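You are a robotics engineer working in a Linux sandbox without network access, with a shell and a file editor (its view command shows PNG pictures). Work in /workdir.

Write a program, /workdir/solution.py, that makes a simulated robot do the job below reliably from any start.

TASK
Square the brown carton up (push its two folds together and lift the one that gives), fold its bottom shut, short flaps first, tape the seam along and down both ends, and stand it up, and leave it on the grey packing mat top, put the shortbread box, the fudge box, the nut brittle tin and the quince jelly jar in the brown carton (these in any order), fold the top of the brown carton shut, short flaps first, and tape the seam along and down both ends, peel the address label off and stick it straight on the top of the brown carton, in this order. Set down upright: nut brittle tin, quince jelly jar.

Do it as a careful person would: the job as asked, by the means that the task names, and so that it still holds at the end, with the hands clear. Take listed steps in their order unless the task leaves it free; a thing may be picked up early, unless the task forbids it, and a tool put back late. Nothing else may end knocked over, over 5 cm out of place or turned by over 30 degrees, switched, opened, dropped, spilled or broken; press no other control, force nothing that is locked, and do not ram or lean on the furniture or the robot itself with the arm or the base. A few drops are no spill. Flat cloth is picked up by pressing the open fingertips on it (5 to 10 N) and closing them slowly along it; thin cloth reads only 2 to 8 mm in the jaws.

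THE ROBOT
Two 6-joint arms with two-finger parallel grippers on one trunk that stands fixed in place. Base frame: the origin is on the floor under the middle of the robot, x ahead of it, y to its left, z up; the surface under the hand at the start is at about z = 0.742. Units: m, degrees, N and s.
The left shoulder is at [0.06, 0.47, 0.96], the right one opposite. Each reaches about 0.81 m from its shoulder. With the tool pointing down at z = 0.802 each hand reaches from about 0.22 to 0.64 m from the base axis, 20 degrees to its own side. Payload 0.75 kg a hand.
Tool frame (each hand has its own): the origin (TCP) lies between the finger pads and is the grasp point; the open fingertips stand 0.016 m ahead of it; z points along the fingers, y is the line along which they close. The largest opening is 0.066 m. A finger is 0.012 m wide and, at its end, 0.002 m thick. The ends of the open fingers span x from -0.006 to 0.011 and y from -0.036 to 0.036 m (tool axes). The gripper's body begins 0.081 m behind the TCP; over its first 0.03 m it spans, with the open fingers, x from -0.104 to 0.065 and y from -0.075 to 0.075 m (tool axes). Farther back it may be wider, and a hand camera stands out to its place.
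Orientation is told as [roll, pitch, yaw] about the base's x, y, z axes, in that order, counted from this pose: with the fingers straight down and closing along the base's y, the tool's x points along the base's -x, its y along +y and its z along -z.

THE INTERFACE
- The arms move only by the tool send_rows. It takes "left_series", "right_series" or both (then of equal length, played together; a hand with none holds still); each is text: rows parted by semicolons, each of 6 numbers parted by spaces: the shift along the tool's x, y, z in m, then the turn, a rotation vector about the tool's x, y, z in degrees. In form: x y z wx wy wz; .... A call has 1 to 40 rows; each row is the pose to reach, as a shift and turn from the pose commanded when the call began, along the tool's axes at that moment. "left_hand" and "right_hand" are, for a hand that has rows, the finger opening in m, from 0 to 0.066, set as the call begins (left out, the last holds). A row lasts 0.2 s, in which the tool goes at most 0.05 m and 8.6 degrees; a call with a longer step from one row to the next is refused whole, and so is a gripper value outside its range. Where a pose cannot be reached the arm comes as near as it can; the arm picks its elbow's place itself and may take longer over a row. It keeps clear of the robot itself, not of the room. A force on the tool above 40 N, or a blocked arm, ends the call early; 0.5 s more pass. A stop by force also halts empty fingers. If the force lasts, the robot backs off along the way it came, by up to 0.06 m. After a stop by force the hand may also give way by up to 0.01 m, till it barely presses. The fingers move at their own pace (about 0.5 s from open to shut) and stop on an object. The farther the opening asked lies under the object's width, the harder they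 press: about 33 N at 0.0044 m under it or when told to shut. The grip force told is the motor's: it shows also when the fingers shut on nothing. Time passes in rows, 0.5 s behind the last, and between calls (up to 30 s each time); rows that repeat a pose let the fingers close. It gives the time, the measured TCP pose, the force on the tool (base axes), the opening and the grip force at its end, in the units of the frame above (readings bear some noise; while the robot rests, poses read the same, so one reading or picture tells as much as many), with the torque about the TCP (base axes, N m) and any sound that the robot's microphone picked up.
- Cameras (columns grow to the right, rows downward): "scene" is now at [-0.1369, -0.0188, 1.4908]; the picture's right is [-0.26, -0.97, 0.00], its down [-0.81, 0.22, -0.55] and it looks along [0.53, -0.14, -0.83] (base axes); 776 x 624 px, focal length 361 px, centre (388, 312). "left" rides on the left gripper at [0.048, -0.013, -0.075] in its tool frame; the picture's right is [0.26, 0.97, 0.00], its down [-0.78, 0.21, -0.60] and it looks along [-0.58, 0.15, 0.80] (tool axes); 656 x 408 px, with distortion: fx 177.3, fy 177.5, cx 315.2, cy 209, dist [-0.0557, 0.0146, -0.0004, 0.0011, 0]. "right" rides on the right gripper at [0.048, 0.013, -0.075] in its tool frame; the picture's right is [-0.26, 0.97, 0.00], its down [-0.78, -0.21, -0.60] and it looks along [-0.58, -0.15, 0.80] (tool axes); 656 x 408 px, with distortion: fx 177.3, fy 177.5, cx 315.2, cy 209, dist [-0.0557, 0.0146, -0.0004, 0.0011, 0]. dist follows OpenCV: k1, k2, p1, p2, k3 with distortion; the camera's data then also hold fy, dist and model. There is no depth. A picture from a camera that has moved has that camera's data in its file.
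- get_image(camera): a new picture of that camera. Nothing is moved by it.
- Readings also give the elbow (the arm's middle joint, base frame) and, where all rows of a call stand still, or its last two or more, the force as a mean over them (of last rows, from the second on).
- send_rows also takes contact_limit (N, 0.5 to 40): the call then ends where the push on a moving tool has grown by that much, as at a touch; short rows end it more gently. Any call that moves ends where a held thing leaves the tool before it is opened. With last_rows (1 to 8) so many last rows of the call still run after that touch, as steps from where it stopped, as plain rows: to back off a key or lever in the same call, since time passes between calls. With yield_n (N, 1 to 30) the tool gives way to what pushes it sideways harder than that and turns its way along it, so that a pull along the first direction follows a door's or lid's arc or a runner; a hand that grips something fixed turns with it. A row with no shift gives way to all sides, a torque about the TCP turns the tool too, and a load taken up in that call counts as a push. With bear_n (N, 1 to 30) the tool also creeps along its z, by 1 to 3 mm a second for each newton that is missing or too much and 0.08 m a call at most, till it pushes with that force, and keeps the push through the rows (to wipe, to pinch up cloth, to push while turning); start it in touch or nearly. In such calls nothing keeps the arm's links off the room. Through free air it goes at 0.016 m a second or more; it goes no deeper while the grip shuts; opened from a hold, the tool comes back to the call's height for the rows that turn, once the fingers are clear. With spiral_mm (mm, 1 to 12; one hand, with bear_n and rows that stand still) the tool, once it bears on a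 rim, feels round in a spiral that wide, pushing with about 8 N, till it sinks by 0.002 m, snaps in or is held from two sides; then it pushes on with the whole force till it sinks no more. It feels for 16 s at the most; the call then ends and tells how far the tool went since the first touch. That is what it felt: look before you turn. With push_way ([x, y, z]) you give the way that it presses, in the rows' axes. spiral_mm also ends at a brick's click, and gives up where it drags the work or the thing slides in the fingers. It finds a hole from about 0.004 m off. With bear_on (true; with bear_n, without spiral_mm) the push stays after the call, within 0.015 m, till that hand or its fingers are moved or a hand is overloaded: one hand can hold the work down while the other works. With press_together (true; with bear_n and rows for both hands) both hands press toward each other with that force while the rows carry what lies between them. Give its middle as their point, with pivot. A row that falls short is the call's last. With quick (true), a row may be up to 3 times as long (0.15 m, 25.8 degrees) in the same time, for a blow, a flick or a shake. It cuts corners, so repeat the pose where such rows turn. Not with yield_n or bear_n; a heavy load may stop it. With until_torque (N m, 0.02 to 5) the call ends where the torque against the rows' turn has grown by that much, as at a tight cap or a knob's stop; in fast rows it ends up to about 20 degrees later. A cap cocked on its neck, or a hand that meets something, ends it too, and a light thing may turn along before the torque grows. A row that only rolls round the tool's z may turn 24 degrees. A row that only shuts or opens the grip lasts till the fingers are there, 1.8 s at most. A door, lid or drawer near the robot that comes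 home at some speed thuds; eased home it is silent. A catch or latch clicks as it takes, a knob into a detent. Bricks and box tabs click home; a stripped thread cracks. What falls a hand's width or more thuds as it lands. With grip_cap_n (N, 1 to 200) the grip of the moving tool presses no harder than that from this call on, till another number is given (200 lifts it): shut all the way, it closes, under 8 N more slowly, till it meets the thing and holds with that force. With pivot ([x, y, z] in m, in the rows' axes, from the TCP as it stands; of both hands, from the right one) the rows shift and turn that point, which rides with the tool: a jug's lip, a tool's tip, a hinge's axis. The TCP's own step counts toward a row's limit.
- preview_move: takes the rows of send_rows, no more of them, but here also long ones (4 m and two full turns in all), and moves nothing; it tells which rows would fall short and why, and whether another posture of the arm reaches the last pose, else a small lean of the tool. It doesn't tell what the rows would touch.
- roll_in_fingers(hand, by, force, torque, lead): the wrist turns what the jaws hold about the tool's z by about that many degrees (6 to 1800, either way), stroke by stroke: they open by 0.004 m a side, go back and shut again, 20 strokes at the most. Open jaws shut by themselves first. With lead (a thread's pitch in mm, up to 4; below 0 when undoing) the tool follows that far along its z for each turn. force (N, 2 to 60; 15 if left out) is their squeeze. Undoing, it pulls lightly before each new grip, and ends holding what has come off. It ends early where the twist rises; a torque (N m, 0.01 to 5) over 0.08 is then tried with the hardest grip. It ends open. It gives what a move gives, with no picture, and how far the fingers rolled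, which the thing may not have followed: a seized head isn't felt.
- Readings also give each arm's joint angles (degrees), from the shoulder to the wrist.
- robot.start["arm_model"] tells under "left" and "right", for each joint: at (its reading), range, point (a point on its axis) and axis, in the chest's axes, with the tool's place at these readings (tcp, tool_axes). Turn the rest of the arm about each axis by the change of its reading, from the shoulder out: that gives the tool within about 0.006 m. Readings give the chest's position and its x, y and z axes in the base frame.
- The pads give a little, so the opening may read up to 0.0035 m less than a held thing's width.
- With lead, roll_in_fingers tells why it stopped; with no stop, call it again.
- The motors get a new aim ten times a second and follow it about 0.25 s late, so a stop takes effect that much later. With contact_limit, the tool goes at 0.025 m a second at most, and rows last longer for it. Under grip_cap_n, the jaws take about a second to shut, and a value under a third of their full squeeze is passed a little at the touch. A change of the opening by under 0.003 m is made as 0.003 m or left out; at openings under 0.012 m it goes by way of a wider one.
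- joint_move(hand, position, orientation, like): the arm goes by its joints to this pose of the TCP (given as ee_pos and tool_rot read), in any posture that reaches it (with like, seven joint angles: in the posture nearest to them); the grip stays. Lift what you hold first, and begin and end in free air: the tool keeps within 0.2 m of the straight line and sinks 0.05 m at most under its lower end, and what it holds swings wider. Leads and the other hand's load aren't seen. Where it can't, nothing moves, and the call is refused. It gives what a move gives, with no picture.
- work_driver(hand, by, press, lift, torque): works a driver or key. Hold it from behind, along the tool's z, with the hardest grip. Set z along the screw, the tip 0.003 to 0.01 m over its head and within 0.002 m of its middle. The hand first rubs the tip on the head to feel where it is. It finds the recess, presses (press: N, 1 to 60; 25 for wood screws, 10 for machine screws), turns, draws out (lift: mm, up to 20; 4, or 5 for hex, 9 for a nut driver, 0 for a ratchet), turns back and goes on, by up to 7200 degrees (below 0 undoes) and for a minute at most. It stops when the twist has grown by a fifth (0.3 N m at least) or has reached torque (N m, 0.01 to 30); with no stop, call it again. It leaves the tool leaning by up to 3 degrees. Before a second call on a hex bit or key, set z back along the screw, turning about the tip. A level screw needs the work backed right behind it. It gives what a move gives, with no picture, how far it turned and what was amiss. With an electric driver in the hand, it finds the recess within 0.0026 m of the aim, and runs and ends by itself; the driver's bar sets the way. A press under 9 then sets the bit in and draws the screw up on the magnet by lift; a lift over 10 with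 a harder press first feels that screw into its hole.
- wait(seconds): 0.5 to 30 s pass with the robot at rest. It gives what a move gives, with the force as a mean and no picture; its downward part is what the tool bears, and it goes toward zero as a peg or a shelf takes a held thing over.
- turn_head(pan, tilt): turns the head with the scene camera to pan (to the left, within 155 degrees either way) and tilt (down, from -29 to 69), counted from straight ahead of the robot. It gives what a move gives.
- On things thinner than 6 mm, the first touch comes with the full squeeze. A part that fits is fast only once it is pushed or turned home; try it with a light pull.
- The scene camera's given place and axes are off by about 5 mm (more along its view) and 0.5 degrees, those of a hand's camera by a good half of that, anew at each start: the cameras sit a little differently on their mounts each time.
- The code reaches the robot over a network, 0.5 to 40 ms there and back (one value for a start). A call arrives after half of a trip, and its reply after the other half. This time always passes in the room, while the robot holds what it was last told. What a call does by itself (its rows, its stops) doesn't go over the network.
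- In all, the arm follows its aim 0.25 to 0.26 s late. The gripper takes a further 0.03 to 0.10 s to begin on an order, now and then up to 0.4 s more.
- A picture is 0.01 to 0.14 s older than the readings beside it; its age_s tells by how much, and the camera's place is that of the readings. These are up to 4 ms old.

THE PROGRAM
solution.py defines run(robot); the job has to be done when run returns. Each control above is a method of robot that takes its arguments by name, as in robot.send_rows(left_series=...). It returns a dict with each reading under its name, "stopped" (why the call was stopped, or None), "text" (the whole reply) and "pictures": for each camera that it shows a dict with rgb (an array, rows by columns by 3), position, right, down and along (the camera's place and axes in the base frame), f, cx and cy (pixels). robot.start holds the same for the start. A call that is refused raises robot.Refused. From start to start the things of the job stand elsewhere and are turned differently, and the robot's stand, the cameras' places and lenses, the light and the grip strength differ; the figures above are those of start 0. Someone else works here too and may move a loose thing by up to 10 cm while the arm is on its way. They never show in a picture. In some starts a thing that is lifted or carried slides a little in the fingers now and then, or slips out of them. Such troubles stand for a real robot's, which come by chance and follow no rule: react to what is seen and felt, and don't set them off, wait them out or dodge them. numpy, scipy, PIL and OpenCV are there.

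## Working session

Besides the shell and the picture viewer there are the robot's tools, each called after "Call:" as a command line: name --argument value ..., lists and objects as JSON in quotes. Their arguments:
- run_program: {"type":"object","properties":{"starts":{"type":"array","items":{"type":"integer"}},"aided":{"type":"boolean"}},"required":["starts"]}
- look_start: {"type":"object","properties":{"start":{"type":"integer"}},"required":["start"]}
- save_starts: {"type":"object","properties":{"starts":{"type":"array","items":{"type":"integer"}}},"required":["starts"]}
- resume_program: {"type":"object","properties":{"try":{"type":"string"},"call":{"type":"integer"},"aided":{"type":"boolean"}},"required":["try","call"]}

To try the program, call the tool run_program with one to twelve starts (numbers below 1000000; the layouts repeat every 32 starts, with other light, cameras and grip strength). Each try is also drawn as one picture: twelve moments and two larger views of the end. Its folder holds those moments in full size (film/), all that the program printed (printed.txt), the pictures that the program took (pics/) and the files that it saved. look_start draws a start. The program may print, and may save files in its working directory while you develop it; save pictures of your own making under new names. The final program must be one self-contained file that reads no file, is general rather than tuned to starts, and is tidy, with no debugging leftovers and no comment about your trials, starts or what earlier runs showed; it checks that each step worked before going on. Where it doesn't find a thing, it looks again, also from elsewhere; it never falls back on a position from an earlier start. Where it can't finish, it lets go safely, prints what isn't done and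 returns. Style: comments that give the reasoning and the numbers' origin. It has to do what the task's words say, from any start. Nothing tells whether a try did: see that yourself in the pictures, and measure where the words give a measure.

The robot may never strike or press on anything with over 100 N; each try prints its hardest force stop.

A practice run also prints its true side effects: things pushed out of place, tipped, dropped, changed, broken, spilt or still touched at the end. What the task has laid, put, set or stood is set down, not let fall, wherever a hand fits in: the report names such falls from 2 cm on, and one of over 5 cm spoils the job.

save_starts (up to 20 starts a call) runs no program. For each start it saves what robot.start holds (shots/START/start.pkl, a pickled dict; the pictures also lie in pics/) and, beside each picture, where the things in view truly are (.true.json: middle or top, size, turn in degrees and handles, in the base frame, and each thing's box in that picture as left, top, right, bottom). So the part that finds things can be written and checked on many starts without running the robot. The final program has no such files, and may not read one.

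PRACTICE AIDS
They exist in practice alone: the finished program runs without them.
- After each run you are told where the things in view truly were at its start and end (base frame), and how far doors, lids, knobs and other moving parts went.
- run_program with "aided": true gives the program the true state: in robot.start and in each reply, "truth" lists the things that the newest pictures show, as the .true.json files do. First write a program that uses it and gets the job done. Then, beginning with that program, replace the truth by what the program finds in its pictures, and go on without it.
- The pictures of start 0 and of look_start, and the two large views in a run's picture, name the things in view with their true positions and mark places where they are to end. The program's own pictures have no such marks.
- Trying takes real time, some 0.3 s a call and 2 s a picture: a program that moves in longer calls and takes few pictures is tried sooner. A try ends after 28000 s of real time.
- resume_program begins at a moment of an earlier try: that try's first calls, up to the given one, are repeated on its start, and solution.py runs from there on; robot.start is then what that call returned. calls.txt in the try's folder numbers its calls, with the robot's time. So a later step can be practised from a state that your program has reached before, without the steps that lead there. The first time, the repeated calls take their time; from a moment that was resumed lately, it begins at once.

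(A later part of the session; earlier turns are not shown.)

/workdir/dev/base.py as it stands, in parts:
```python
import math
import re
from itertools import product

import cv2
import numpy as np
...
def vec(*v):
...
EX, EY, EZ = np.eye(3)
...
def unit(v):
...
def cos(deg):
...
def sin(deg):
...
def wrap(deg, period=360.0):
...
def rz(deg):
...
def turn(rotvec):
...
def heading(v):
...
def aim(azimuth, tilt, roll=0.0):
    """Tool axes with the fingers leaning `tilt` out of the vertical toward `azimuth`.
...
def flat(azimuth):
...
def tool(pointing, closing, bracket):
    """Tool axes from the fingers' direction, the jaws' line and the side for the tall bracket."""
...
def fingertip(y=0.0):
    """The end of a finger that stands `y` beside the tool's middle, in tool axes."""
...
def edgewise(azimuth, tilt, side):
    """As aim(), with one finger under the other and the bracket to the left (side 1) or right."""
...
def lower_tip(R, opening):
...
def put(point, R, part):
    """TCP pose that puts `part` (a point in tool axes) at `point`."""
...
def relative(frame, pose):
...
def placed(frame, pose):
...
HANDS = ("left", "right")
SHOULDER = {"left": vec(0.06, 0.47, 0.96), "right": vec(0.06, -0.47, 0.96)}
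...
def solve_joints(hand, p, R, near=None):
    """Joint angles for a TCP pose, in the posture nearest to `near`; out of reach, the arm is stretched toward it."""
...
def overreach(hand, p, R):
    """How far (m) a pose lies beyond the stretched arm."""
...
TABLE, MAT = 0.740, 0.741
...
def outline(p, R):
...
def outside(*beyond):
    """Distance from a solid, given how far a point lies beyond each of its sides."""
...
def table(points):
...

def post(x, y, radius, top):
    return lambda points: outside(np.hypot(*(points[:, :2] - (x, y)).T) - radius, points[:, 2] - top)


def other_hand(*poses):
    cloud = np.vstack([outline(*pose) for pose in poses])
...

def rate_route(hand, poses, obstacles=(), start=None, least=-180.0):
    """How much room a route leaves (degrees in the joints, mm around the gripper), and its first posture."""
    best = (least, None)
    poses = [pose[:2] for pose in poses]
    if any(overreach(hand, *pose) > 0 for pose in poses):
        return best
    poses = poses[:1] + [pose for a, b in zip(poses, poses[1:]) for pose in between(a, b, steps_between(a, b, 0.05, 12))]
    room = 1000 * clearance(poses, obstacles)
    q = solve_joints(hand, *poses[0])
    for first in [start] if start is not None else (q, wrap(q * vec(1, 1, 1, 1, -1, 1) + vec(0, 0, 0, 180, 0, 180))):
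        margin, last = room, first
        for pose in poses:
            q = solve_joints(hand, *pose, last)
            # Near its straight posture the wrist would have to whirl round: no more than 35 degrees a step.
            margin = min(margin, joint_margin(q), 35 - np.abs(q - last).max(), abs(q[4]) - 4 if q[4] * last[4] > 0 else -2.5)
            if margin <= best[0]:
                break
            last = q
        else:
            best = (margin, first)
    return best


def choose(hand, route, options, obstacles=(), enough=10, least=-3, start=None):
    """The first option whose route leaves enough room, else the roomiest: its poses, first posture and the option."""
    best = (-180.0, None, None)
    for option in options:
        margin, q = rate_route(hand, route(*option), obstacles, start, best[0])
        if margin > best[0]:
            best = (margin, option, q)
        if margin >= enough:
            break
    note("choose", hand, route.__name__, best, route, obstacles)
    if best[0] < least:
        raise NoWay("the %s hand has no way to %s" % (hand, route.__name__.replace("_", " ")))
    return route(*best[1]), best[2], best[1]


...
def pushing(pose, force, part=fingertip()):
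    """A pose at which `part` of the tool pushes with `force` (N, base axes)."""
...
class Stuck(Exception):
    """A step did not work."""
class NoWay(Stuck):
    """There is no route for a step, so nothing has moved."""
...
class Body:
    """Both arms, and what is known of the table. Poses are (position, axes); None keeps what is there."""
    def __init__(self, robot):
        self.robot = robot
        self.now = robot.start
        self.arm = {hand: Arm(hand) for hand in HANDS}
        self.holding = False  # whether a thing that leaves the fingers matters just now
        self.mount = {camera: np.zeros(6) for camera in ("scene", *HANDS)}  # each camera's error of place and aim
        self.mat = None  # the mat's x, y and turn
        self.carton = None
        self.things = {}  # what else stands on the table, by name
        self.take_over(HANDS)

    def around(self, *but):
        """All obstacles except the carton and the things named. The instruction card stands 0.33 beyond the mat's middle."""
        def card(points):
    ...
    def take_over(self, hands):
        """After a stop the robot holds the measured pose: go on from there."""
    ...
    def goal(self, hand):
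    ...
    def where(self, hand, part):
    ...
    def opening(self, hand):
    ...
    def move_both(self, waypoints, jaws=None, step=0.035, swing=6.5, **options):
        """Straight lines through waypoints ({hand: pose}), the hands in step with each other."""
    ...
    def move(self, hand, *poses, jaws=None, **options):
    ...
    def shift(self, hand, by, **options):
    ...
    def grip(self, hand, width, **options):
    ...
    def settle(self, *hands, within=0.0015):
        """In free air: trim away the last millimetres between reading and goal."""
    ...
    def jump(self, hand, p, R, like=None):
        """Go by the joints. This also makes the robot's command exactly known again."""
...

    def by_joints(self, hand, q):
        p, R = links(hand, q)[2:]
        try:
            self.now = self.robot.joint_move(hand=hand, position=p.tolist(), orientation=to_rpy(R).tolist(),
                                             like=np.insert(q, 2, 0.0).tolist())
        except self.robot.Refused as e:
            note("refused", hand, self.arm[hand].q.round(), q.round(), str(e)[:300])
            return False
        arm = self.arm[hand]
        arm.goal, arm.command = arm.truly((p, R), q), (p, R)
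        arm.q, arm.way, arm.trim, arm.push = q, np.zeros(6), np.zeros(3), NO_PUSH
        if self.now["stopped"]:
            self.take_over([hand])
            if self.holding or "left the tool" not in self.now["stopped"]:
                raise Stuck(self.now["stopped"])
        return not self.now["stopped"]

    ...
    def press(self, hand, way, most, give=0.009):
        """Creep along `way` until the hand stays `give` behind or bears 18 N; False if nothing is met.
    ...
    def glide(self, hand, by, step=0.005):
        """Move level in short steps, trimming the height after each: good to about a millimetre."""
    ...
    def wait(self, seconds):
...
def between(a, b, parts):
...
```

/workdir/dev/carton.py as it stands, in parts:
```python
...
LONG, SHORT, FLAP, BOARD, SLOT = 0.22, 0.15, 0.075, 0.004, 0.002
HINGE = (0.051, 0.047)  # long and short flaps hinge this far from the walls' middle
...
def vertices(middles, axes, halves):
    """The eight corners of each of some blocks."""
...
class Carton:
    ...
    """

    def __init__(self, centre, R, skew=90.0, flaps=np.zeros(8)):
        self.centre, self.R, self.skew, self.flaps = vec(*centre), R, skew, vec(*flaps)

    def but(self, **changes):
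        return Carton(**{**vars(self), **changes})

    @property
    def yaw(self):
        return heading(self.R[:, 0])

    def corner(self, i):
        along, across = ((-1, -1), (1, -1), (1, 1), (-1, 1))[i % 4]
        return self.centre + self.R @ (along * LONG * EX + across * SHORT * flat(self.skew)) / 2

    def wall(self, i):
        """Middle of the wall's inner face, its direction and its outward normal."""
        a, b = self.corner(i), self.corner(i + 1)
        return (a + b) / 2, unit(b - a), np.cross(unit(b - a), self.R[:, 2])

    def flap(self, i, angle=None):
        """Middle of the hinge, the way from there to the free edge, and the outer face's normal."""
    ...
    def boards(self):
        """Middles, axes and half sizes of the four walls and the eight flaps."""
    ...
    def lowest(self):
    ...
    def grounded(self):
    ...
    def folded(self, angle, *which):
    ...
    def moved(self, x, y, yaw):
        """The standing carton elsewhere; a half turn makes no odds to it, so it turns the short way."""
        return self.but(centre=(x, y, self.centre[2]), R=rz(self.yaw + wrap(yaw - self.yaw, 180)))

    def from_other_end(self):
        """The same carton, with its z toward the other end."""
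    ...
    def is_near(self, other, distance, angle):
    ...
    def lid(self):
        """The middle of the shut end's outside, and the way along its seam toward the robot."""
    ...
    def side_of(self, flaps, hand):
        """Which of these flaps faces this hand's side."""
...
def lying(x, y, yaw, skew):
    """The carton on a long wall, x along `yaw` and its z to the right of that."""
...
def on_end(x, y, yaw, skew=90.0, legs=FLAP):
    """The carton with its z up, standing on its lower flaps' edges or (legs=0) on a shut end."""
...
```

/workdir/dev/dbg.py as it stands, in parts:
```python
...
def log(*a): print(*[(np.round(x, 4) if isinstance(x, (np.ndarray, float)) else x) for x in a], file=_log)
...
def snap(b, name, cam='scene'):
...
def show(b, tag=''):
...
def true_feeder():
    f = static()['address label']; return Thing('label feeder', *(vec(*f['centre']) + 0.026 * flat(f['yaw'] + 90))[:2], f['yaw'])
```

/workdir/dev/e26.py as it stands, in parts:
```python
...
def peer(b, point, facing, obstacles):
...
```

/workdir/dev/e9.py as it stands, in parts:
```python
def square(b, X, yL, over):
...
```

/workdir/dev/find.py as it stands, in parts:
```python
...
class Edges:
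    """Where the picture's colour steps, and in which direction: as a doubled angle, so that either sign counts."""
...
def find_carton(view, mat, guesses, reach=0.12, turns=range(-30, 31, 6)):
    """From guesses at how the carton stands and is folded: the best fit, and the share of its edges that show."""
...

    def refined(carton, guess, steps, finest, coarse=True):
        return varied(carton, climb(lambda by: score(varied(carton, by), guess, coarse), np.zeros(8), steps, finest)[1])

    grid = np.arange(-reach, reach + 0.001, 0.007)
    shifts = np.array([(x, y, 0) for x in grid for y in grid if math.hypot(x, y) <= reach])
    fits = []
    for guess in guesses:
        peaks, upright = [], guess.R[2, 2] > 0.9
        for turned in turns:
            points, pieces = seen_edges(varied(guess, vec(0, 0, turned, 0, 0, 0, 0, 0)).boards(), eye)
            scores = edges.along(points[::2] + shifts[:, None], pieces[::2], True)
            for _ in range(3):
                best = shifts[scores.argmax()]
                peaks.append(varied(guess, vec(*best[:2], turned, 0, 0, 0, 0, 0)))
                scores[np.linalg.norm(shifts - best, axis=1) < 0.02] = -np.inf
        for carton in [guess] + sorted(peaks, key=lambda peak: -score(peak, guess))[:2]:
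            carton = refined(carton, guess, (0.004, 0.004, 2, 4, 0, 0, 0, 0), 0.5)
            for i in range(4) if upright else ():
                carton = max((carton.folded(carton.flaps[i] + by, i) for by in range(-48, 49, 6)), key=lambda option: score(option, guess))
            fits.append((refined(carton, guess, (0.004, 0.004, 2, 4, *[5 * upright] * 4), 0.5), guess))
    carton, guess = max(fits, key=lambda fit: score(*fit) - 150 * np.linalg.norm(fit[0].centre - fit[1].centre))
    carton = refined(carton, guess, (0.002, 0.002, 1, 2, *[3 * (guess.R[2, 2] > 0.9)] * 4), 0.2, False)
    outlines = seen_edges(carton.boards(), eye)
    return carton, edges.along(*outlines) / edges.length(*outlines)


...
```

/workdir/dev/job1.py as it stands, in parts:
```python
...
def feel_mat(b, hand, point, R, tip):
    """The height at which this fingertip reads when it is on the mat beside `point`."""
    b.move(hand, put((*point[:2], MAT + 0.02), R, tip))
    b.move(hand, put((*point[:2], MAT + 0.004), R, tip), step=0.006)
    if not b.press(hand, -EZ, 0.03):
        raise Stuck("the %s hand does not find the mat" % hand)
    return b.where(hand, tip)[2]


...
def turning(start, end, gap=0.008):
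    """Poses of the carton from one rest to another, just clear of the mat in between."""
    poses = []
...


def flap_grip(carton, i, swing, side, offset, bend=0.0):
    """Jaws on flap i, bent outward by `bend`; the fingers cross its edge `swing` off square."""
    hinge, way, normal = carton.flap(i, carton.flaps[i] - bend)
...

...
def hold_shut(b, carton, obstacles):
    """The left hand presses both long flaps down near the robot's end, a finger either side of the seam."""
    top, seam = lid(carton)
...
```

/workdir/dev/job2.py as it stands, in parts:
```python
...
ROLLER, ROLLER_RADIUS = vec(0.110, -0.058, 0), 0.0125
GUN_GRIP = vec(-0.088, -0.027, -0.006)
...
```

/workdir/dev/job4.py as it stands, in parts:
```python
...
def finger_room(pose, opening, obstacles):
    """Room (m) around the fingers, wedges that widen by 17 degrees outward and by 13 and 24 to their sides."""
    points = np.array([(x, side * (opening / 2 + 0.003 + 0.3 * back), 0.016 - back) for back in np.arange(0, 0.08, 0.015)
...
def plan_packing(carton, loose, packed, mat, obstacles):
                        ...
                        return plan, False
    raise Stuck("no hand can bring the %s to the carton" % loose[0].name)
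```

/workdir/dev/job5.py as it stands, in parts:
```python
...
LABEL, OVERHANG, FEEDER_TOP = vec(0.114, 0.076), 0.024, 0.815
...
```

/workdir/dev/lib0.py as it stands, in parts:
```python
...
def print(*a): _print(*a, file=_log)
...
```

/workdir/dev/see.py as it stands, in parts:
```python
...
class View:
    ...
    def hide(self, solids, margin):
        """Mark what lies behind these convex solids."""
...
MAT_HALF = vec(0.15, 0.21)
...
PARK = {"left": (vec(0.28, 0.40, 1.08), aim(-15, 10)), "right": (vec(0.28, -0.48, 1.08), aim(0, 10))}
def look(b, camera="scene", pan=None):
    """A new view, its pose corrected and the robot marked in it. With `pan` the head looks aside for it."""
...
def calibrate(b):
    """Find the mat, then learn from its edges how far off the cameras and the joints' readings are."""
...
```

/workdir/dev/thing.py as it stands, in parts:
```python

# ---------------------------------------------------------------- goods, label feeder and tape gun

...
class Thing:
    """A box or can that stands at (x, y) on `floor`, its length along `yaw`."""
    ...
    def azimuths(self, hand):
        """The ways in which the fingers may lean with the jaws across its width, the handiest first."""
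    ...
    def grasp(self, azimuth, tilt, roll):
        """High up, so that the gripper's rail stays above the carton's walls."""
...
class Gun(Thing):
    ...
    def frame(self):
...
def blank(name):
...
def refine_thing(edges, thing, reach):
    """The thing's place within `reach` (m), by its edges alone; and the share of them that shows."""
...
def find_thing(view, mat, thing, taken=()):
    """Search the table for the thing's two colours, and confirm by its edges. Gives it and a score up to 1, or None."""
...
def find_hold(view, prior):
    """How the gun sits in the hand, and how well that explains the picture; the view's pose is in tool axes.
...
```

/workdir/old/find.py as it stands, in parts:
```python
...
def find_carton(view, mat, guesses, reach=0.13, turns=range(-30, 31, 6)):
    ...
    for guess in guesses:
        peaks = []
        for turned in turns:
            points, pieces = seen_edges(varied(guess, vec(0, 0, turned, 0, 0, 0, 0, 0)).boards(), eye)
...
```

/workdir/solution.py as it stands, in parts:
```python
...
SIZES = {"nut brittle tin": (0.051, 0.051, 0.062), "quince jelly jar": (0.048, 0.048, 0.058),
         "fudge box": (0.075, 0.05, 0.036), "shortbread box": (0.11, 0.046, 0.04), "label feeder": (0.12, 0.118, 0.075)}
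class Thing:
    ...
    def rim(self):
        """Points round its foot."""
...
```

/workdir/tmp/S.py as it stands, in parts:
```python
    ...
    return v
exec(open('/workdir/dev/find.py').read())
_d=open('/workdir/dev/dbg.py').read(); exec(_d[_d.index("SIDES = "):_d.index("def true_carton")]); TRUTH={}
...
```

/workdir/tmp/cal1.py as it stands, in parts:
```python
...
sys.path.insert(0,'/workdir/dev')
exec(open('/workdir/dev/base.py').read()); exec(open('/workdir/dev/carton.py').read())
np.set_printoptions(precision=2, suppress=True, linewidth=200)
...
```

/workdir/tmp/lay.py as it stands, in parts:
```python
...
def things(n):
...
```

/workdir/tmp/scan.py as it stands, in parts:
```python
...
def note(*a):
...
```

```bash
cd /workdir && python3 - <<'E'
import re
s=open('dev/base.py').read()
s=s.replace("import re\nfrom itertools import product","import re\nfrom collections import namedtuple\nfrom copy import copy\nfrom itertools import product")
s=s.replace('''def choose(hand, route, options, obstacles=(), enough=10, least=-3, start=None):
    """The first option whose route leaves enough room, else the roomiest: its poses, first posture and the option."""
    best = (-180.0, None, None)
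    for option in options:
        margin, q = rate_route(hand, route(*option), obstacles, start, best[0])''','''Plan = namedtuple("Plan", "route posture option room")


def choose(hand, route, options, obstacles=(), enough=10, least=-3):
    """The plan for the first option whose route leaves enough room, else for the roomiest."""
    best = (-180.0, None, None)
    for option in options:
        margin, q = rate_route(hand, route(*option), obstacles, best[0])''')
s=s.replace("    return route(*best[1]), best[2], best[1]","    return Plan(route(*best[1]), best[2], best[1], best[0])")
s=s.replace("def rate_route(hand, poses, obstacles=(), start=None, least=-180.0):","def rate_route(hand, poses, obstacles=(), least=-180.0):")
s=s.replace("for first in [start] if start is not None else (q,","for first in (q,")
s=s.replace('''        self.carton = None
        self.things = {}  # what else stands on the table, by name
''','''        self.carton = None
        self.expected = None  # the carton as the step in hand will leave it
        self.things = {}  # what else stands on the table, by name
        self.packed = []  # the names of the goods in the carton
        self.gun_home = None
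''')
s=s.replace('''def post(x, y, radius, top):
    return lambda points: outside(np.hypot(*(points[:, :2] - (x, y)).T) - radius, points[:, 2] - top)


''','')
s=s.replace('''    def by_joints(self, hand, q):''','''    def begin(self, hand, plan):
        self.jump(hand, *plan.route[0][:2], like=plan.posture)

    def by_joints(self, hand, q):''')
open('dev/base.py','w').write(s)
s=open('dev/carton.py').read()
s=s.replace('''        """The standing carton elsewhere; a half turn makes no odds to it, so it turns the short way."""
        return self.but(centre=(x, y, self.centre[2]), R=rz(self.yaw + wrap(yaw - self.yaw, 180)))''','''        """The carton elsewhere; a half turn makes no odds to it, so it turns the short way."""
        return self.but(centre=(x, y, self.centre[2]), R=rz(wrap(yaw - self.yaw, 180)) @ self.R)''')
s=s.replace('''    def corner(self, i):''','''    @property
    def upright(self):
        return self.R[2, 2] > 0.9

    def corner(self, i):''',1)
open('dev/carton.py','w').write(s)
s=open('dev/find.py').read()
s=s.replace("        peaks, upright = [], guess.R[2, 2] > 0.9\n","        peaks = []\n").replace("range(4) if upright else ()","range(4 * guess.upright)").replace("*[5 * upright] * 4","*[5 * guess.upright] * 4").replace("*[3 * (guess.R[2, 2] > 0.9)] * 4","*[3 * guess.upright] * 4")
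open('dev/find.py','w').write(s)
E
cat > dev/steps.py <<'E'


# ---------------------------------------------------------------- looking

def see_carton(b, *others):
    """Find the carton, as it is believed to stand or as one of `others`. If need be search wider, then with the head turned."""
    guesses = [b.carton] + [other for other in others if other is not b.carton]
    wide = {"reach": 0.2, "turns": range(-90, 91, 6)}
    for pan, search in ((None, {}), (None, wide), (-20, wide)):
        view = look(b, pan=pan)
        carton, shown = find_carton(view, b.mat, guesses, **search)
        note('carton', b, view, guesses, carton, shown)
        if shown > 0.08:
            b.carton = carton
            return carton
    raise Stuck("the carton is not to be made out")


def see_things(b, *names):
    """Find these things on the table, if need be with the head turned."""
    missing = list(names)
    for name in names:
        b.things.pop(name, None)
    for pan in (None, 15, -25):
        view = look(b, pan=pan)
        view.hide(vertices(*b.carton.boards()), 0)
        for name in list(missing):
            thing, score = find_thing(view, b.mat, blank(name), b.things.values())
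            note('thing', b, view, thing, score)
            if score > 0.5:
                b.things[name] = thing
                missing.remove(name)
        if not missing:
            return


def whereabouts(b, name):
    if name not in b.things:
        see_things(b, name)
    if name not in b.things:
        raise Stuck("the %s is not to be seen" % name)
    return b.things[name]


def recheck(b, hand, thing):
    """The thing as the hand close to it sees it: someone may have moved it meanwhile."""
    view = look(b, hand)
    found, shown = refine_thing(Edges(view), thing, 0.009)
    note('recheck', b, view, found, shown)
    if shown < 0.12:
        raise Stuck("the %s is not where it was" % thing.name)
    return found


# ---------------------------------------------------------------- common moves

def raised(pose, by):
    return pose[0] + by * EZ, pose[1]


def backed(pose, by):
    return pose[0] - by * pose[1][:, 2], pose[1]


def park(b, *hands):
    for hand in hands:
        if np.linalg.norm(b.goal(hand)[0] - PARK[hand][0]) > 0.05:
            b.jump(hand, *PARK[hand], like=solve_joints(hand, *PARK[hand]))


def withdraw(b):
    """After a step that went wrong: let go, back off the way the fingers point, rise and park."""
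    b.holding = False
    b.take_over(HANDS)
    for hand in HANDS:
        pose = b.pose(hand)
        if pose[0][2] < 1.0:
            try:
                b.grip(hand, min(0.066, b.opening(hand) + 0.012))
                b.move(hand, backed(raised(pose, 0.01), 0.04), step=0.015)
                b.move(hand, raised(backed(pose, 0.04), 0.1))
            except Stuck as trouble:
                print("While backing off:", trouble)
    park(b, *HANDS)


def take_positions(b, plans, expected):
    """Bring the hands to their routes' starts and see that the carton is still there. Gives the routes side by side."""
    carton = b.carton
    for hand, plan in plans.items():
        b.begin(hand, plan)
    if not see_carton(b).is_near(carton, 0.012, 6):
        raise Stuck("the carton is not where it was")
    b.carton, b.expected = carton, expected
    return [dict(zip(plans, poses)) for poses in zip(*[plan.route for plan in plans.values()])]


def finish(b):
    """Park, and see whether the carton is as expected or still as before."""
    before, b.carton = b.carton, b.expected
    park(b, *HANDS)
    b.expected = see_carton(b, before)


def turning(start, end, gap=0.0):
    """Poses of the carton from one rest to another, just clear of the mat in between."""
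    poses = [end.but(centre=p, R=R) for p, R in between((start.centre, start.R), (end.centre, end.R), 9)]
    return [pose.but(centre=pose.centre + (MAT + gap - pose.lowest()) * EZ) for pose in poses]


# ---------------------------------------------------------------- choosing the carton's place for a step

def supposing(b, carton):
    trial = copy(b)
    trial.carton = carton
    return trial


def gap_to(thing, cartons):
    points = np.vstack([thing.rim() + share * thing.size[2] * EZ for share in (0.1, 0.9)])
    return min(carton(points).min() for carton in cartons)


def places(b, carton, x, y, yaws):
    """Places on the mat for the carton, the nearest to (x, y) and the first yaw first."""
    grid = [at for at in product(x + np.arange(-0.04, 0.07, 0.02), y + np.arange(-0.15, 0.07, 0.03), yaws)
            if at[0] > b.mat[0] - 0.065 and abs(at[1] - b.mat[1]) < 0.15]
    return [carton.moved(*at) for at in sorted(grid, key=lambda at: np.linalg.norm((at - vec(x, y, yaws[0])) * (1.3, 1, 0.003)))]


def best_place(b, options, *planners):
    """The first place that is free and leaves these steps room to spare, else the roomiest. Goods in the way are moved."""
    for _ in range(len(GOODS) + 1):
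        best = (-math.inf, None)
        # On its way there the carton may pass a thing as closely as it stands to it now.
        gaps = {thing: min(0.015, gap_to(thing, [b.carton]) - 0.002) for thing in b.things.values()}
        free = (place for place in options if all(gap_to(thing, turning(b.carton, place)[2::2]) > gap for thing, gap in gaps.items()))
        for _, place in zip(range(25), free):
            try:
                room = min(plan.room for planner in planners for plan in planner(supposing(b, place)).values())
            except NoWay:
                continue
            best = max(best, (room, place), key=lambda option: option[0])
            if room > 3:
                break
        note('place', b, planners, options, best)
        crowding = sorted((thing for thing in gaps if thing.name in GOODS and gap_to(thing, options[1:2]) < 0.06), key=lambda thing: gap_to(thing, options[1:2]))
        if best[0] > 0 or not any(move_aside(b, thing, options[1]) for thing in crowding):
            break
    if best[1] is None:
        raise NoWay("there is no place from which to go on with the carton")
    return best[1]


# ---------------------------------------------------------------- putting the carton up

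def plan_drag(b, target):
    carton = b.carton

    def drag_the_carton(tilt, near, turned):
        spot = carton.centre + carton.R @ vec(0.01, 0.004, near)
        R = aim(heading(spot - SHOULDER["right"]) + turned - wrap(target.yaw - carton.yaw) / 2, tilt)
        start = put(spot, R, fingertip())
        end = placed((target.centre, target.R), relative((carton.centre, carton.R), start))
        return [raised(start, 0.12), raised(start, 0.012), start, pushing(start, -9 * EZ), pushing(end, -9 * EZ), raised(end, 0.01), raised(end, 0.1)]
    return {"right": b.choose("right", drag_the_carton, product((15, 28, 40), (0, 0.04), (0, 20, -20)))}


def drag_flat(b, target):
    """Slide the flat carton under the open right hand's fingertips: they hold better on it than it does on the mat."""
    route = take_positions(b, plan_drag(b, target), target)
    b.move_both(route[1:2], {"right": 0.066})
    b.settle("right")
    b.move_both(route[2:5], step=0.008, swing=2.5); show(b, 'dragged')
    b.move_both(route[5:])
    finish(b)


def feel_mat(b, hand, point, R, tip):
    """The height at which this fingertip reads when it is on the mat beside `point`."""
    b.move(hand, put((*point[:2], MAT + 0.015), R, tip))
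    b.move(hand, put((*point[:2], MAT), R, tip), step=0.005)
    if not b.press(hand, -EZ, 0.03):
        raise Stuck("the %s hand does not find the mat" % hand)
    return b.where(hand, tip)[2]


def ledge_of(carton):
    """A long flap is 4 mm longer than the short one that lies on it, which leaves a ledge."""
    return carton.corner(0) + carton.R @ vec(0.11, 0, HINGE[0] + FLAP)


def under_fold(carton, angle, turned, floor=MAT, out=0.0):
    """The right hand's lower finger under the right fold, with the short wall there raised by `angle`."""
    along, near = carton.R[:, 0], carton.R[:, 2]
    swing, tilt = turned + min(angle, 60) / 3, 45 + 0.6 * min(angle, 50)
    slope = max(angle, math.degrees(math.atan2(cos(tilt), sin(tilt) * sin(swing))))
    point = carton.corner(1) + 0.03 * near + along * (SHORT * cos(angle) - 0.025 * cos(slope) + BOARD * sin(angle) + out)
    point[2] = floor + max(0.003, SHORT * sin(angle) - 0.025 * sin(slope))
    R = edgewise(heading(-near) + swing, tilt, 1)
    return put(point, R, lower_tip(R, 0.06))


def opened(carton, skew=50.0):
    """The lying carton as it rests once it has been opened."""
    return carton.but(skew=skew, centre=carton.corner(0) + carton.R @ (LONG * EX + SHORT * flat(skew)) / 2)


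def plan_opening(b):
    carton = b.carton

    def pin_the_ledge(turned, tilt):
        R = edgewise(heading(-carton.R[:, 2]) + turned, tilt, -1)
        return [put(ledge_of(carton) + carton.R[:, 2] * out + z * EZ, R, lower_tip(R, 0)) for out, z in ((0.02, 0.1), (0.02, -0.012), (-0.012, -0.012))]

    def lift_the_fold(turned):
        start = under_fold(carton, 0, turned, out=0.04)
        return [raised(start, 0.12), start] + [under_fold(carton, angle, turned) for angle in range(0, 111, 10)]

    return {"right": b.choose("right", lift_the_fold, product((50, 40, 60)), enough=4),
            "left": b.choose("left", pin_the_ledge, product((0, -10, -20, -30), (41, 38, 35)), enough=6)}


def open_flat(b):
    """Pin the lower layer by its ledge and lift the right fold until the walls lean over the other way."""
    carton, plans = b.carton, plan_opening(b)
    R, (turned,) = take_positions(b, plans, opened(carton))[0]["left"][1], plans["right"].option
    tip = lower_tip(R, 0)
    b.move_both([{}], {"left": 0.0, "right": 0.06})
    mat = feel_mat(b, "left", ledge_of(carton) + 0.02 * carton.R[:, 2], R, tip)
    # The fingertip glides in between the two layers' heights, so that the upper layer stops it over the ledge.
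    height = 0.0075
    for _ in range(4):
        ledge, near = ledge_of(carton), carton.R[:, 2]
        b.move("left", put((*(ledge + 0.03 * near)[:2], mat + height), R, tip), step=0.01)
        b.glide("left", -0.042 * near)
        b.move("left", put((*(ledge - 0.015 * near)[:2], mat - 0.01), R, tip), step=0.005)
        level = b.where("left", tip)[2] - mat
        log('mat', mat, 'ledge', level); show(b, 'pin')
        if FAKE or 0.0015 < level < 0.006:
            break
        height += 0.002 if level < 0.0015 else -0.002
        b.shift("left", 0.035 * EZ)
        b.shift("left", 0.04 * near)
        carton = see_carton(b)
    else:
        raise Stuck("the left fingertip does not come to rest on the ledge")
    carton = see_carton(b)
    b.expected = opened(carton)
    p, R = under_fold(carton, 0, turned, out=0.04)
    floor = feel_mat(b, "right", p + R @ lower_tip(R, 0.06), R, lower_tip(R, 0.06))
    b.move("right", *[under_fold(carton, 0, turned, floor + 0.001, out) for out in (0.04, 0.008)], step=0.005); show(b, 'under %.4f' % floor)
    b.move("right", *[under_fold(carton, angle, turned, floor) for angle in (10, 20, 30)], step=0.006); show(b, 'th30')
    b.move("right", *[under_fold(carton, angle, turned, floor) for angle in range(40, 111, 10)], step=0.012); show(b, 'th110')
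    b.wait(5)  # the creases creep while they are held
    b.move("right", *[under_fold(carton, angle, turned, floor) for angle in range(100, 39, -10)], step=0.02)
    b.move_both([{"right": backed(b.goal("right"), 0.05), "left": raised(backed(b.goal("left"), 0.05), 0.01)}])
    b.move_both([{hand: raised(b.goal(hand), 0.12) for hand in HANDS}])
    finish(b)


def flap_grip(carton, i, swing, side, offset, bend=0.0):
    """Jaws on flap i, bent outward by `bend`; the fingers cross its edge `swing` off square."""
    hinge, way, normal = carton.flap(i, carton.flaps[i] - bend)
    edge = carton.wall(i)[1]
    return hinge + way * (FLAP - 0.02) + edge * offset, tool(edge * sin(swing) - way * cos(swing), normal, edge * side)


def plan_carry(b, target, flaps, hands=("right", "left")):
    """One hand pinches one of these flaps and brings the carton to `target`.

    It slides only on a shut end: open flaps would fold under it.
    """
    carton = b.carton
    lift = 0 if carton.upright and carton.flaps[4] > 45 else 0.008
    way = turning(carton, target, lift)

    def carry_the_carton(i, swing, side, bend):
        # A flap springs back from 20 degrees outward, which spares the wrist; the carton's weight bends it by 5.
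        offset = 0.3 * (carton.centre - carton.wall(i)[0]) @ carton.wall(i)[1] * 2
        start, end = (flap_grip(pose, i, swing, side, offset, angle) for pose, angle in ((carton, bend), (target, 0 if lift else bend)))
        astride, free = (flap_grip(pose, i, swing, side, offset)[0] for pose in (carton, target))
        return ([raised(backed((astride, start[1]), 0.06), 0.04), backed((astride, start[1]), 0.05), (astride, start[1]), start]
                + [flap_grip(pose, i, swing, side, offset, max(5, bend - 5 * k) if lift else bend) for k, pose in enumerate(way)]
                + [end, (free, end[1]), backed((free, end[1]), 0.07)])

    options = [(i, swing, side, bend) for swing, bend, side, i in product((0, 15, -15, 25, -25), (0, 20), (1, -1), flaps)
               if carton(outline(*flap_grip(carton, i, swing, side, 0, bend))).min() > 0.008]
    for hand in hands:
        try:
            return {hand: b.choose(hand, carry_the_carton, options, least=-3 if lift else 4)}
        except NoWay:
            if hand == hands[-1]:
                raise


def carry(b, target, plans):
    (hand,) = plans
    route = take_positions(b, plans, target)
    b.move_both(route[1:3], {hand: 0.05}); show(b, 'astride')
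    b.move_both(route[3:4] * 3, {hand: 0.0}, step=0.01); show(b, 'grip')
    if b.opening(hand) < 0.001 and not FAKE:
        raise Stuck("the %s hand missed the flap" % hand)
    b.move_both(route[4:-3], step=0.02, swing=4); show(b, 'over')
    b.move_both(route[-3:-2], step=0.005); show(b, 'down')
    b.move_both(route[-2:-1] * 3, {hand: 0.04}, step=0.01)
    b.move_both(route[-1:])
    finish(b)


def slide(b, target, flaps=range(4)):
    """Bring the standing carton to a place by a pinched flap, in stages where the wrist cannot do it in one."""
    for _ in range(5):
        if b.carton.is_near(target, 0.012, 5):
            return
        for stage in turning(b.carton, b.carton.moved(*target.centre[:2], target.yaw))[::-3]:
            try:
                plans = plan_carry(b, stage, flaps)
                break
            except NoWay:
                continue
        else:
            return
        carry(b, stage, plans)


def plan_squaring(b):
    """The hands push the two sharp corners together until the skew is 138 degrees, since the creases spring back."""
    carton, plans = b.carton, {}
    skews = np.linspace(carton.skew, 138, 10)
    first = max((0, 2), key=lambda i: carton.corner(i)[1])
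    for hand, i in (("left", first), ("right", 2 - first)):
        def push_a_fold(tilt):
            def at(skew, out=0.0):
                # The corner sinks in between the open fingers, and the carton turns under them by half the change.
                shape = carton.but(skew=skew)
                inward = shape.yaw + skew / 2 + 90 * i
                point = shape.corner(i) + flat(inward) * ((0.026 * cos(skew / 2) - BOARD) / sin(skew / 2) - out) + 0.02 * EZ
                return put(point, aim(inward - 0.14 * (skew - carton.skew), tilt), fingertip())
            start = at(carton.skew, 0.05)
            return [raised(start, 0.15), start] + [at(skew) for skew in (*skews, *skews[-2::-1])] + [raised(start, 0.03), raised(start, 0.15)]
        plans[hand] = b.choose(hand, push_a_fold, product((60, 50, 70, 40)))
    return plans


def push_folds(b):
    carton = b.carton
    route = take_positions(b, plan_squaring(b), carton.but(skew=88.0, R=rz(carton.yaw - 0.5 * (88 - carton.skew))))
    b.move_both(route[1:2], {hand: 0.05 for hand in HANDS}); show(b, 'beside')
    b.move_both(route[2:12], step=0.008); show(b, 'over')
    b.wait(6); show(b, 'held')
    b.move_both(route[12:], step=0.015)
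    finish(b)


# ---------------------------------------------------------------- folding an end shut

def on_flap(carton, i, angle, R, out=0.0):
    """The fingertips on flap i at this angle, pushing unless they stay `out`; they slide toward the hinge so as not to go deep."""
    hinge, way, normal = carton.flap(i, angle)
    lever, bend = np.interp(angle, (0, 90, 135), (0.058, 0.055, 0.045)), angle - carton.flaps[i]
    # What a hinge resists with (N m), as felt: stiff for 25 degrees, then yielding.
    torque = 0 if out else np.interp(bend, (0, 25, 100), (0, 0.13, 0.27)) * (1.45, 1.0)[i % 2]
    return pushing(put(hinge + way * lever + normal * (0.005 + out), R, fingertip()), -normal * torque / lever)


def plan_short_folds(b):
    """Both at once, so that the carton stays put, and as far in as the goods allow: they spring back by 45 per cent."""
    carton, plans = b.carton, {}
    for hand in HANDS:
        i = carton.side_of((1, 3), hand)
        first = carton.flaps[i]

        def fold_a_short_flap(last, turned, roll):
            def at(angle, out=0.0):
                R = aim(heading(-carton.wall(i)[2]) + turned, np.interp(angle, (-55, 0, 40, 120), (72, 55, 55, last)), roll)
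                return on_flap(carton, i, angle, R, out)
            away = backed(at(first, 0.012), 0.04)
            return ([raised(away, 0.06), away, at(first, 0.012)] + [at(angle) for angle in np.linspace(first, 134, 11)]
                    + [at(75, 0.005), raised(backed(at(75), 0.05), 0.03)])
        others = [other_hand(*[pose[:2] for pose in plans["left"].route[-4:]])] if plans else []
        plans[hand] = b.choose(hand, fold_a_short_flap, product((30, 40), (0, 12, -12), (180, 0)), [carton.folded(135, 1, 3), *others], enough=8)
    return plans


def fold_short_flaps(b):
    route = take_positions(b, plan_short_folds(b), b.carton.folded(75, 1, 3))
    b.move_both(route[1:3], {hand: 0.04 for hand in HANDS}); show(b, 'beside')
    b.move_both(route[3:9], step=0.008); show(b, 'half')
    b.move_both(route[9:-2], step=0.008); show(b, 'over')
    b.wait(3)
    b.move_both(route[-2:], step=0.02)
    finish(b)


def plan_long_fold(b, hand, also=()):
    carton = b.carton
    i = carton.side_of((0, 2), hand)
    first = carton.flaps[i]

    def fold_a_long_flap(turned, tilt, roll):
        def at(angle, out=0.0):
            R = aim(heading(-carton.wall(i)[2]) + turned, np.interp(angle, (-55, 0), (tilt + 17, tilt)), roll)
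            return on_flap(carton, i, angle, R, out)
        away = backed(at(first, 0.012), 0.04)
        return ([raised(away, 0.06), away, at(first, 0.012)] + [at(angle) for angle in np.linspace(first, 90, 9)]
                + [at(60, 0.005), raised(backed(at(60), 0.05), 0.03)])
    return b.choose(hand, fold_a_long_flap, product((0, 20, -20, 40, -40), (55, 45), (180, 0)), [carton.folded(90, 0, 1, 2, 3), *also], enough=15)


def plan_hold(b, also=()):
    """The left hand presses both long flaps down near the robot's end, a finger either side of the seam."""
    top, seam = b.carton.lid()

    def hold_both_flaps(turned, tilt, roll):
        R = aim(heading(seam) + 180 - turned, tilt, roll)
        return [pushing(put(top + 0.06 * seam + z * EZ, R, fingertip()), -force * EZ) for z, force in ((0.09, 0), (0.05, 0), (0.02, 6), (0, 17))]
    return b.choose("left", hold_both_flaps, product((35, 45, 55), (50, 42, 35), (180, 0)), [b.carton.folded(90, 0, 1, 2, 3), *also], enough=8)


def hold_shut(b, plan):
    b.begin("left", plan)
    b.move("left", plan.route[1], jaws=0.066)
    b.settle("left")
    b.move("left", *plan.route[2:], step=0.008); show(b, 'holding')


def plan_long_folds(b):
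    """Short flaps that stand above level jam the long ones, so the open right hand is wedged in
    between them, holding both down with its fingers' flanks until the left long flap has caught them.
    """
    carton = b.carton
    inward = -carton.wall(carton.side_of((0, 2), "right"))[2]

    def hold_both_short_flaps(tilt, roll):
        low = put(carton.centre - 0.03 * inward + (HINGE[1] - 0.024) * EZ, aim(heading(inward), tilt, roll), fingertip())
        return [raised(low, 0.14), raised(low, 0.06), low]

    left = plan_long_fold(b, "left")
    right = plan_long_fold(b, "right", [other_hand(left.route[11][:2])])
    plans = {"left": left, "right": right, "hold": plan_hold(b, [other_hand(right.route[-3][:2])])}
    if carton.flaps[[0, 2]].max() < 25:
        plans["wedge"] = b.choose("right", hold_both_short_flaps, product((18, 10, 0), (0, 180)), [carton, other_hand(*[pose[:2] for pose in left.route[6:10]])])
    return plans


def fold_long_flaps(b):
    """Ends with the left hand holding them shut."""
    plans = plan_long_folds(b)
    left, right, wedge = plans["left"].route, plans["right"].route, plans.get("wedge")
    take_positions(b, {"left": plans["left"], "right": wedge or plans["right"]}, b.carton.folded(45, 0, 2).folded(85, 1, 3))
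    b.move("left", *left[1:3], jaws=0.0)
    if wedge:
        b.move("right", wedge.route[1], jaws=0.066)
        b.settle("right")
        b.move("right", wedge.route[2], step=0.006); show(b, 'wedge')
    b.move("left", *left[3:10], step=0.008); show(b, 'left')
    if wedge:
        b.move("right", wedge.route[0], jaws=0.04)
    b.move("left", *left[10:12], step=0.008); show(b, 'left')
    b.begin("right", plans["right"])
    b.move("right", *right[1:3], jaws=0.0)
    b.move("right", *right[3:12], step=0.008); show(b, 'right')
    b.move("left", *left[-2:], step=0.02)
    b.carton = b.carton.folded(90, 0, 1, 2, 3)
    hold_shut(b, plans["hold"])
    b.move("right", *right[-2:], step=0.02)
    park(b, "right")
    see_carton(b)


# ---------------------------------------------------------------- taping

GUN_HOLD = (GUN_GRIP, aim(0, -17, 180))  # the tool in the gun's frame


def handle_grip(gun, roll):
    return placed(gun.frame(), (GUN_GRIP, aim(0, 0, roll)))


def grip_handle(b, roll):
    above = raised(handle_grip(whereabouts(b, "tape gun"), roll), 0.11)
    b.jump("right", *above, like=solve_joints("right", *above))
    b.move("right", raised(above, -0.03), jaws=0.066)
    gun = b.things["tape gun"] = recheck(b, "right", b.things["tape gun"])
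    b.move("right", raised(handle_grip(gun, roll), 0.04), jaws=0.045)
    b.settle("right")
    b.move("right", handle_grip(gun, roll), step=0.015)
    b.settle("right")
    b.grip("right", 0.0); show(b, 'grip')
    if not 0.017 < b.opening("right") < 0.028 and not FAKE:
        raise Stuck("the right hand missed the tape gun's handle")
    return gun


def let_go_of_gun(b, gun):
    b.holding = False
    b.grip("right", 0.045)
    b.shift("right", 0.1 * EZ)
    b.things["tape gun"] = gun


def shift_gun(b, to):
    """Slide and turn the gun on the table."""
    gun = grip_handle(b, 0)
    b.move("right", *[handle_grip(gun.at(*at), 0) for at in np.linspace((*gun.foot[:2], gun.yaw), (*to.foot[:2], gun.yaw + wrap(to.yaw - gun.yaw)), 5)], step=0.01)
    let_go_of_gun(b, to)


def ready_gun(b):
    """The roll has to lie on the camera's side of the hand; the wrist reaches that only with the gun turned to the left."""
    gun = whereabouts(b, "tape gun")
    handy = heading(handle_grip(gun, 0)[0] - SHOULDER["right"]) + 24
    if wrap(handy - gun.yaw) > 3:
        shift_gun(b, gun.at(*gun.foot[:2], handy))
        park(b, "right")


def gun_swing(gun):
    """The hand's way up from the table: the heavy roll stays behind and comes to hang under the fingers."""
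    p, R = handle_grip(gun, 180)
    return [(p + 0.2 * sin(a) * EZ + 0.1 * (1 - cos(a)) * flat(gun.yaw), R) for a in range(0, 91, 15)]


# With the fingers pointing up, the gun swings back until its roll rests on a finger, which is a hold that repeats.
GUN_POSTURES = np.array([(-25, 10, 70, 0, 90, 80), (-25, 10, 85, 0, 40, 0), (-25, 10, 90, 0, -15, 0), (-25, 10, 90, 0, -85, 0), (-10, 10, 90, 0, -35, 0)], float)


def take_gun(b):
    gun = grip_handle(b, 180)
    del b.things["tape gun"]
    b.holding = True
    b.move("right", *gun_swing(gun), step=0.02)
    b.shift("right", 0.08 * EZ)
    for q in GUN_POSTURES:
        b.by_joints("right", q)
    return gun


def lay_gun(b, gun):
    for q in GUN_POSTURES[2::-1]:
        b.by_joints("right", q)
    route = gun_swing(gun)[-2::-1]
    b.jump("right", *raised(route[0], 0.06), like=solve_joints("right", *route[-1]))
    b.move("right", *route, step=0.015); show(b, 'gun down')
    let_go_of_gun(b, gun)
    park(b, "right")


def tape_stations(last_rake):
    """The roller's way up the far wall, along the seam toward the robot and down the near wall, in six parts.

    Each station is (along the seam, above the lid, rake, push along the seam, push upward). The tape
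    takes from about 6 N on. The rakes keep the roll, the blade and the hand off the carton.
    """
    edge, r = LONG / 2 + BOARD, ROLLER_RADIUS
    wall = edge + r
    return ([(-wall - 0.04, 0.05, 105, 0, 0), (-wall - 0.012, -0.05, 118, 0, 0)],
            [(-wall, -0.05, 118, 4, 1)] + [(-wall, z, 118, 8, 2) for z in (-0.05, -0.035, -0.02, -0.005)]
            + [(-wall - 0.004, 0.004, 116, 0, 0), (-edge - 0.006, r + 0.006, 105, 0, 0), (-edge + 0.008, r + 0.006, 62, 0, 0)],
            [(-edge + 0.008, r, 62, 0.5, -6)] + [(s, r, 62, 1, -10) for s in np.linspace(-edge + 0.008, -0.03, 4)],
            [(s, r, np.interp(s, (-0.03, 0.1), (62, 40)), 1, -10) for s in (0, 0.03, 0.06, 0.085, edge - 0.006)],
            [(edge, r + 0.004, last_rake, 0, 0), (wall + 0.008, r + 0.004, last_rake, 0, 0), (wall + 0.006, -0.006, last_rake, 0, 0),
             (wall, -0.006, last_rake, -4, 0), (wall, -0.008, last_rake, -8, 0)] + [(wall, z, last_rake, -8, -2) for z in (-0.02, -0.035, -0.05)],
            [(wall + 0.01, -0.05, last_rake + 6, 0, 0), (edge + 0.05, 0, 45, 0, 0), (edge + 0.06, 0.07, 45, 0, 0)])


def gun_at(carton, hold, s, z, rake, along, up):
    """The hand's pose for a station; `rake` is how far the handle is raised from the way of travel."""
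    top, seam = carton.lid()
    force = along * seam + up * EZ
    x, y = -seam * cos(rake) - EZ * sin(rake), EZ * cos(rake) - seam * sin(rake)
    p, R = put(top + s * seam + z * EZ, np.column_stack([x, y, np.cross(x, y)]), ROLLER)
    across = R @ unit(np.cross(ROLLER - GUN_GRIP, EZ))
    give = np.interp(force @ across, (-7, -4, 4, 7), (-0.014, -0.004, 0.004, 0.014))  # the handle rocks between the narrow fingers
    return pushing(placed((p + give * across, R), hold), force, relative(hold, (ROLLER, np.eye(3)))[0])


def see_hold(b, hold):
    """The gun's hold as it would be with nothing pushing on it."""
    view = look(b, "right")
    view.pose = relative(b.pose("right"), view.pose)
    (p, R), match = find_hold(view, hold)
    note('hold', b, view, (p, R), match)
    if match < 0.5:
        raise Stuck("the tape gun is not in the hand as it should be")
    return p, R @ rz(heading(R[0]))


def plan_taping(b):
    def tape_the_seam(last_rake):
        return [gun_at(b.carton, GUN_HOLD, *station) for part in tape_stations(last_rake) for station in part]
    return {"right": b.choose("right", tape_the_seam, product((36, 29, 22)), [b.carton], enough=4)}


def tape_seam(b):
    """One strip over the shut end, which the left hand is holding. It gives way to the gun once half is stuck."""
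    carton, plan = b.carton, plan_taping(b)["right"]
    top, seam = carton.lid()
    left = np.cross(seam, EZ)
    parts = tape_stations(*plan.option)
    gun = take_gun(b)
    try:
        hold = see_hold(b, GUN_HOLD)
        b.jump("right", *gun_at(carton, hold, *parts[0][0])[:2], like=plan.posture)

        def roll(stations):
            # The gun shifts in the fingers with every push, so the hand's camera keeps track of it.
            nonlocal hold
            for station in stations:
                b.move("right", gun_at(carton, hold, *station), step=0.006 if any(station[3:]) else 0.012, swing=4)
                hold = see_hold(b, hold); note('station', b, carton, hold, station)

        roll(parts[0] + parts[1] + parts[2])
        b.move("left", raised(b.goal("left"), 0.03), step=0.01)
        b.shift("left", 0.09 * left + 0.03 * EZ)
        roll(parts[3])
        # The light carton would slide from the push on its near wall.
        R = aim(heading(seam) + 120, 55, 180 if b.goal("left")[1][2, 0] > 0 else 0)
        beside = [put(top + y * left + z * EZ, R, fingertip()) for y, z in ((0.09, 0.05), (0.055, 0.02), (0.055, 0))]
        b.move("left", *beside[:2], jaws=0.0)
        b.move("left", beside[2], pushing(beside[2], -14 * EZ), step=0.005); show(b, 'pressed')
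        roll(parts[4])
        b.move("right", *[gun_at(carton, hold, *station) for station in parts[5]])
        b.shift("right", -0.12 * left)  # this tears the tape off at the blade
        b.move("left", beside[1], beside[0])
    except Stuck:
        if b.opening("right") > 0.015:
            b.shift("right", 0.08 * EZ)
            lay_gun(b, gun)
        raise
    lay_gun(b, gun)
    b.carton, b.expected = b.expected, carton
    finish(b)


# ---------------------------------------------------------------- turning the carton over

def plan_steering(b, target):
    """The squared carton slides to `target` caged at two opposite corners between the open fingers."""
    carton, plans = b.carton, {}
    way = [(pose.centre, pose.R) for pose in (carton, target)]
    first = max(range(4), key=lambda i: unit(carton.corner(i) - carton.centre) @ flat(105))
    for hand, i in (("left", first), ("right", first + 2)):
        inward, diagonal = carton.yaw + 45 + 90 * i, unit(carton.centre - carton.corner(i))

        def steer_the_carton(tilt, turned):
            R = aim(inward + turned, tilt)
            beside, on = (relative(way[0], put(carton.corner(i) + depth * flat(inward) + 0.01 * EZ, R, fingertip())) for depth in (-0.015, 0.02))
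            return ([raised(placed(way[0], beside), 0.14), placed(way[0], beside), placed(way[0], on)]
                    + [pushing(placed(frame, on), 4 * frame[1] @ carton.R.T @ diagonal) for frame in way]
                    + [placed(way[1], beside), raised(placed(way[1], beside), 0.14)])
        plans[hand] = b.choose(hand, steer_the_carton, product((50, 60, 40, 70), (0, 10, -10)), [carton, target])
    return plans


def steer(b, target):
    if b.carton.is_near(target, 0.008, 3):
        return
    route = take_positions(b, plan_steering(b, target), target)
    b.move_both(route[1:2], {hand: 0.05 for hand in HANDS})
    b.move_both(route[2:-2], step=0.007, swing=2); show(b, 'steered')
    b.move_both(route[-2:-1], step=0.01)
    b.move_both(route[-1:])
    finish(b)


def tumbled(carton):
    """The carton a quarter turn on, its shut end away from the robot."""
    across = carton.wall(carton.side_of((0, 2), "left"))[2]
    return carton.but(R=turn(90 * across) @ carton.R).grounded()


def plan_tumble(b):
    """Both hands' fingertips clamp the long walls and roll the carton over."""
    carton, end, plans = b.carton, tumbled(b.carton), {}
    across = carton.wall(carton.side_of((0, 2), "left"))[2]
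    near = np.cross(EZ, across)
    way = [(pose.centre, pose.R) for pose in (carton, *turning(carton, end, 0.012), end)]
    for hand, out in (("left", across), ("right", -across)):
        # Fingertips hold on a wall only while they lie about level, so they lean 12 degrees at most.
        def roll_the_carton(lean, phase, roll):
            side = EZ * cos(phase) + near * sin(phase)
            R = tool(-out * cos(lean) - side * sin(lean), np.cross(out, side), out) @ rz(roll)
            middle = carton.centre + 0.005 * EZ + 0.02 * near + out * (SHORT / 2 + BOARD)
            beside, on = (relative(way[0], put(middle + out * gap, R, fingertip())) for gap in (0.02, 0.001))
            return ([raised(placed(way[0], beside), 0.13), placed(way[0], beside), placed(way[0], on)]
                    + [pushing(placed(frame, on), -8 * frame[1] @ carton.R.T @ out) for frame in way]
                    + [placed(way[-1], beside), raised(placed(way[-1], beside), 0.13)])
        plans[hand] = b.choose(hand, roll_the_carton, product((12, 4), (45, 65, 25, 90), (0, 180)))
    return plans


def tumble(b):
    route = take_positions(b, plan_tumble(b), tumbled(b.carton))
    b.move_both(route[1:2], {hand: 0.04 for hand in HANDS})
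    b.settle(*HANDS)
    b.move_both(route[2:4], step=0.006); show(b, 'clamped')
    b.move_both(route[4:-3], step=0.012, swing=4); show(b, 'over')
    b.move_both(route[-3:-2], step=0.004); show(b, 'down')
    b.move_both(route[-2:-1], step=0.008)
    b.move_both(route[-1:])
    finish(b)


def plan_spreading(b, flaps):
    """Two facing flaps are bent outward at once, so that the light carton does not tip. From 98 degrees they return to 54."""
    carton, plans = b.carton, {}
    for hand in HANDS:
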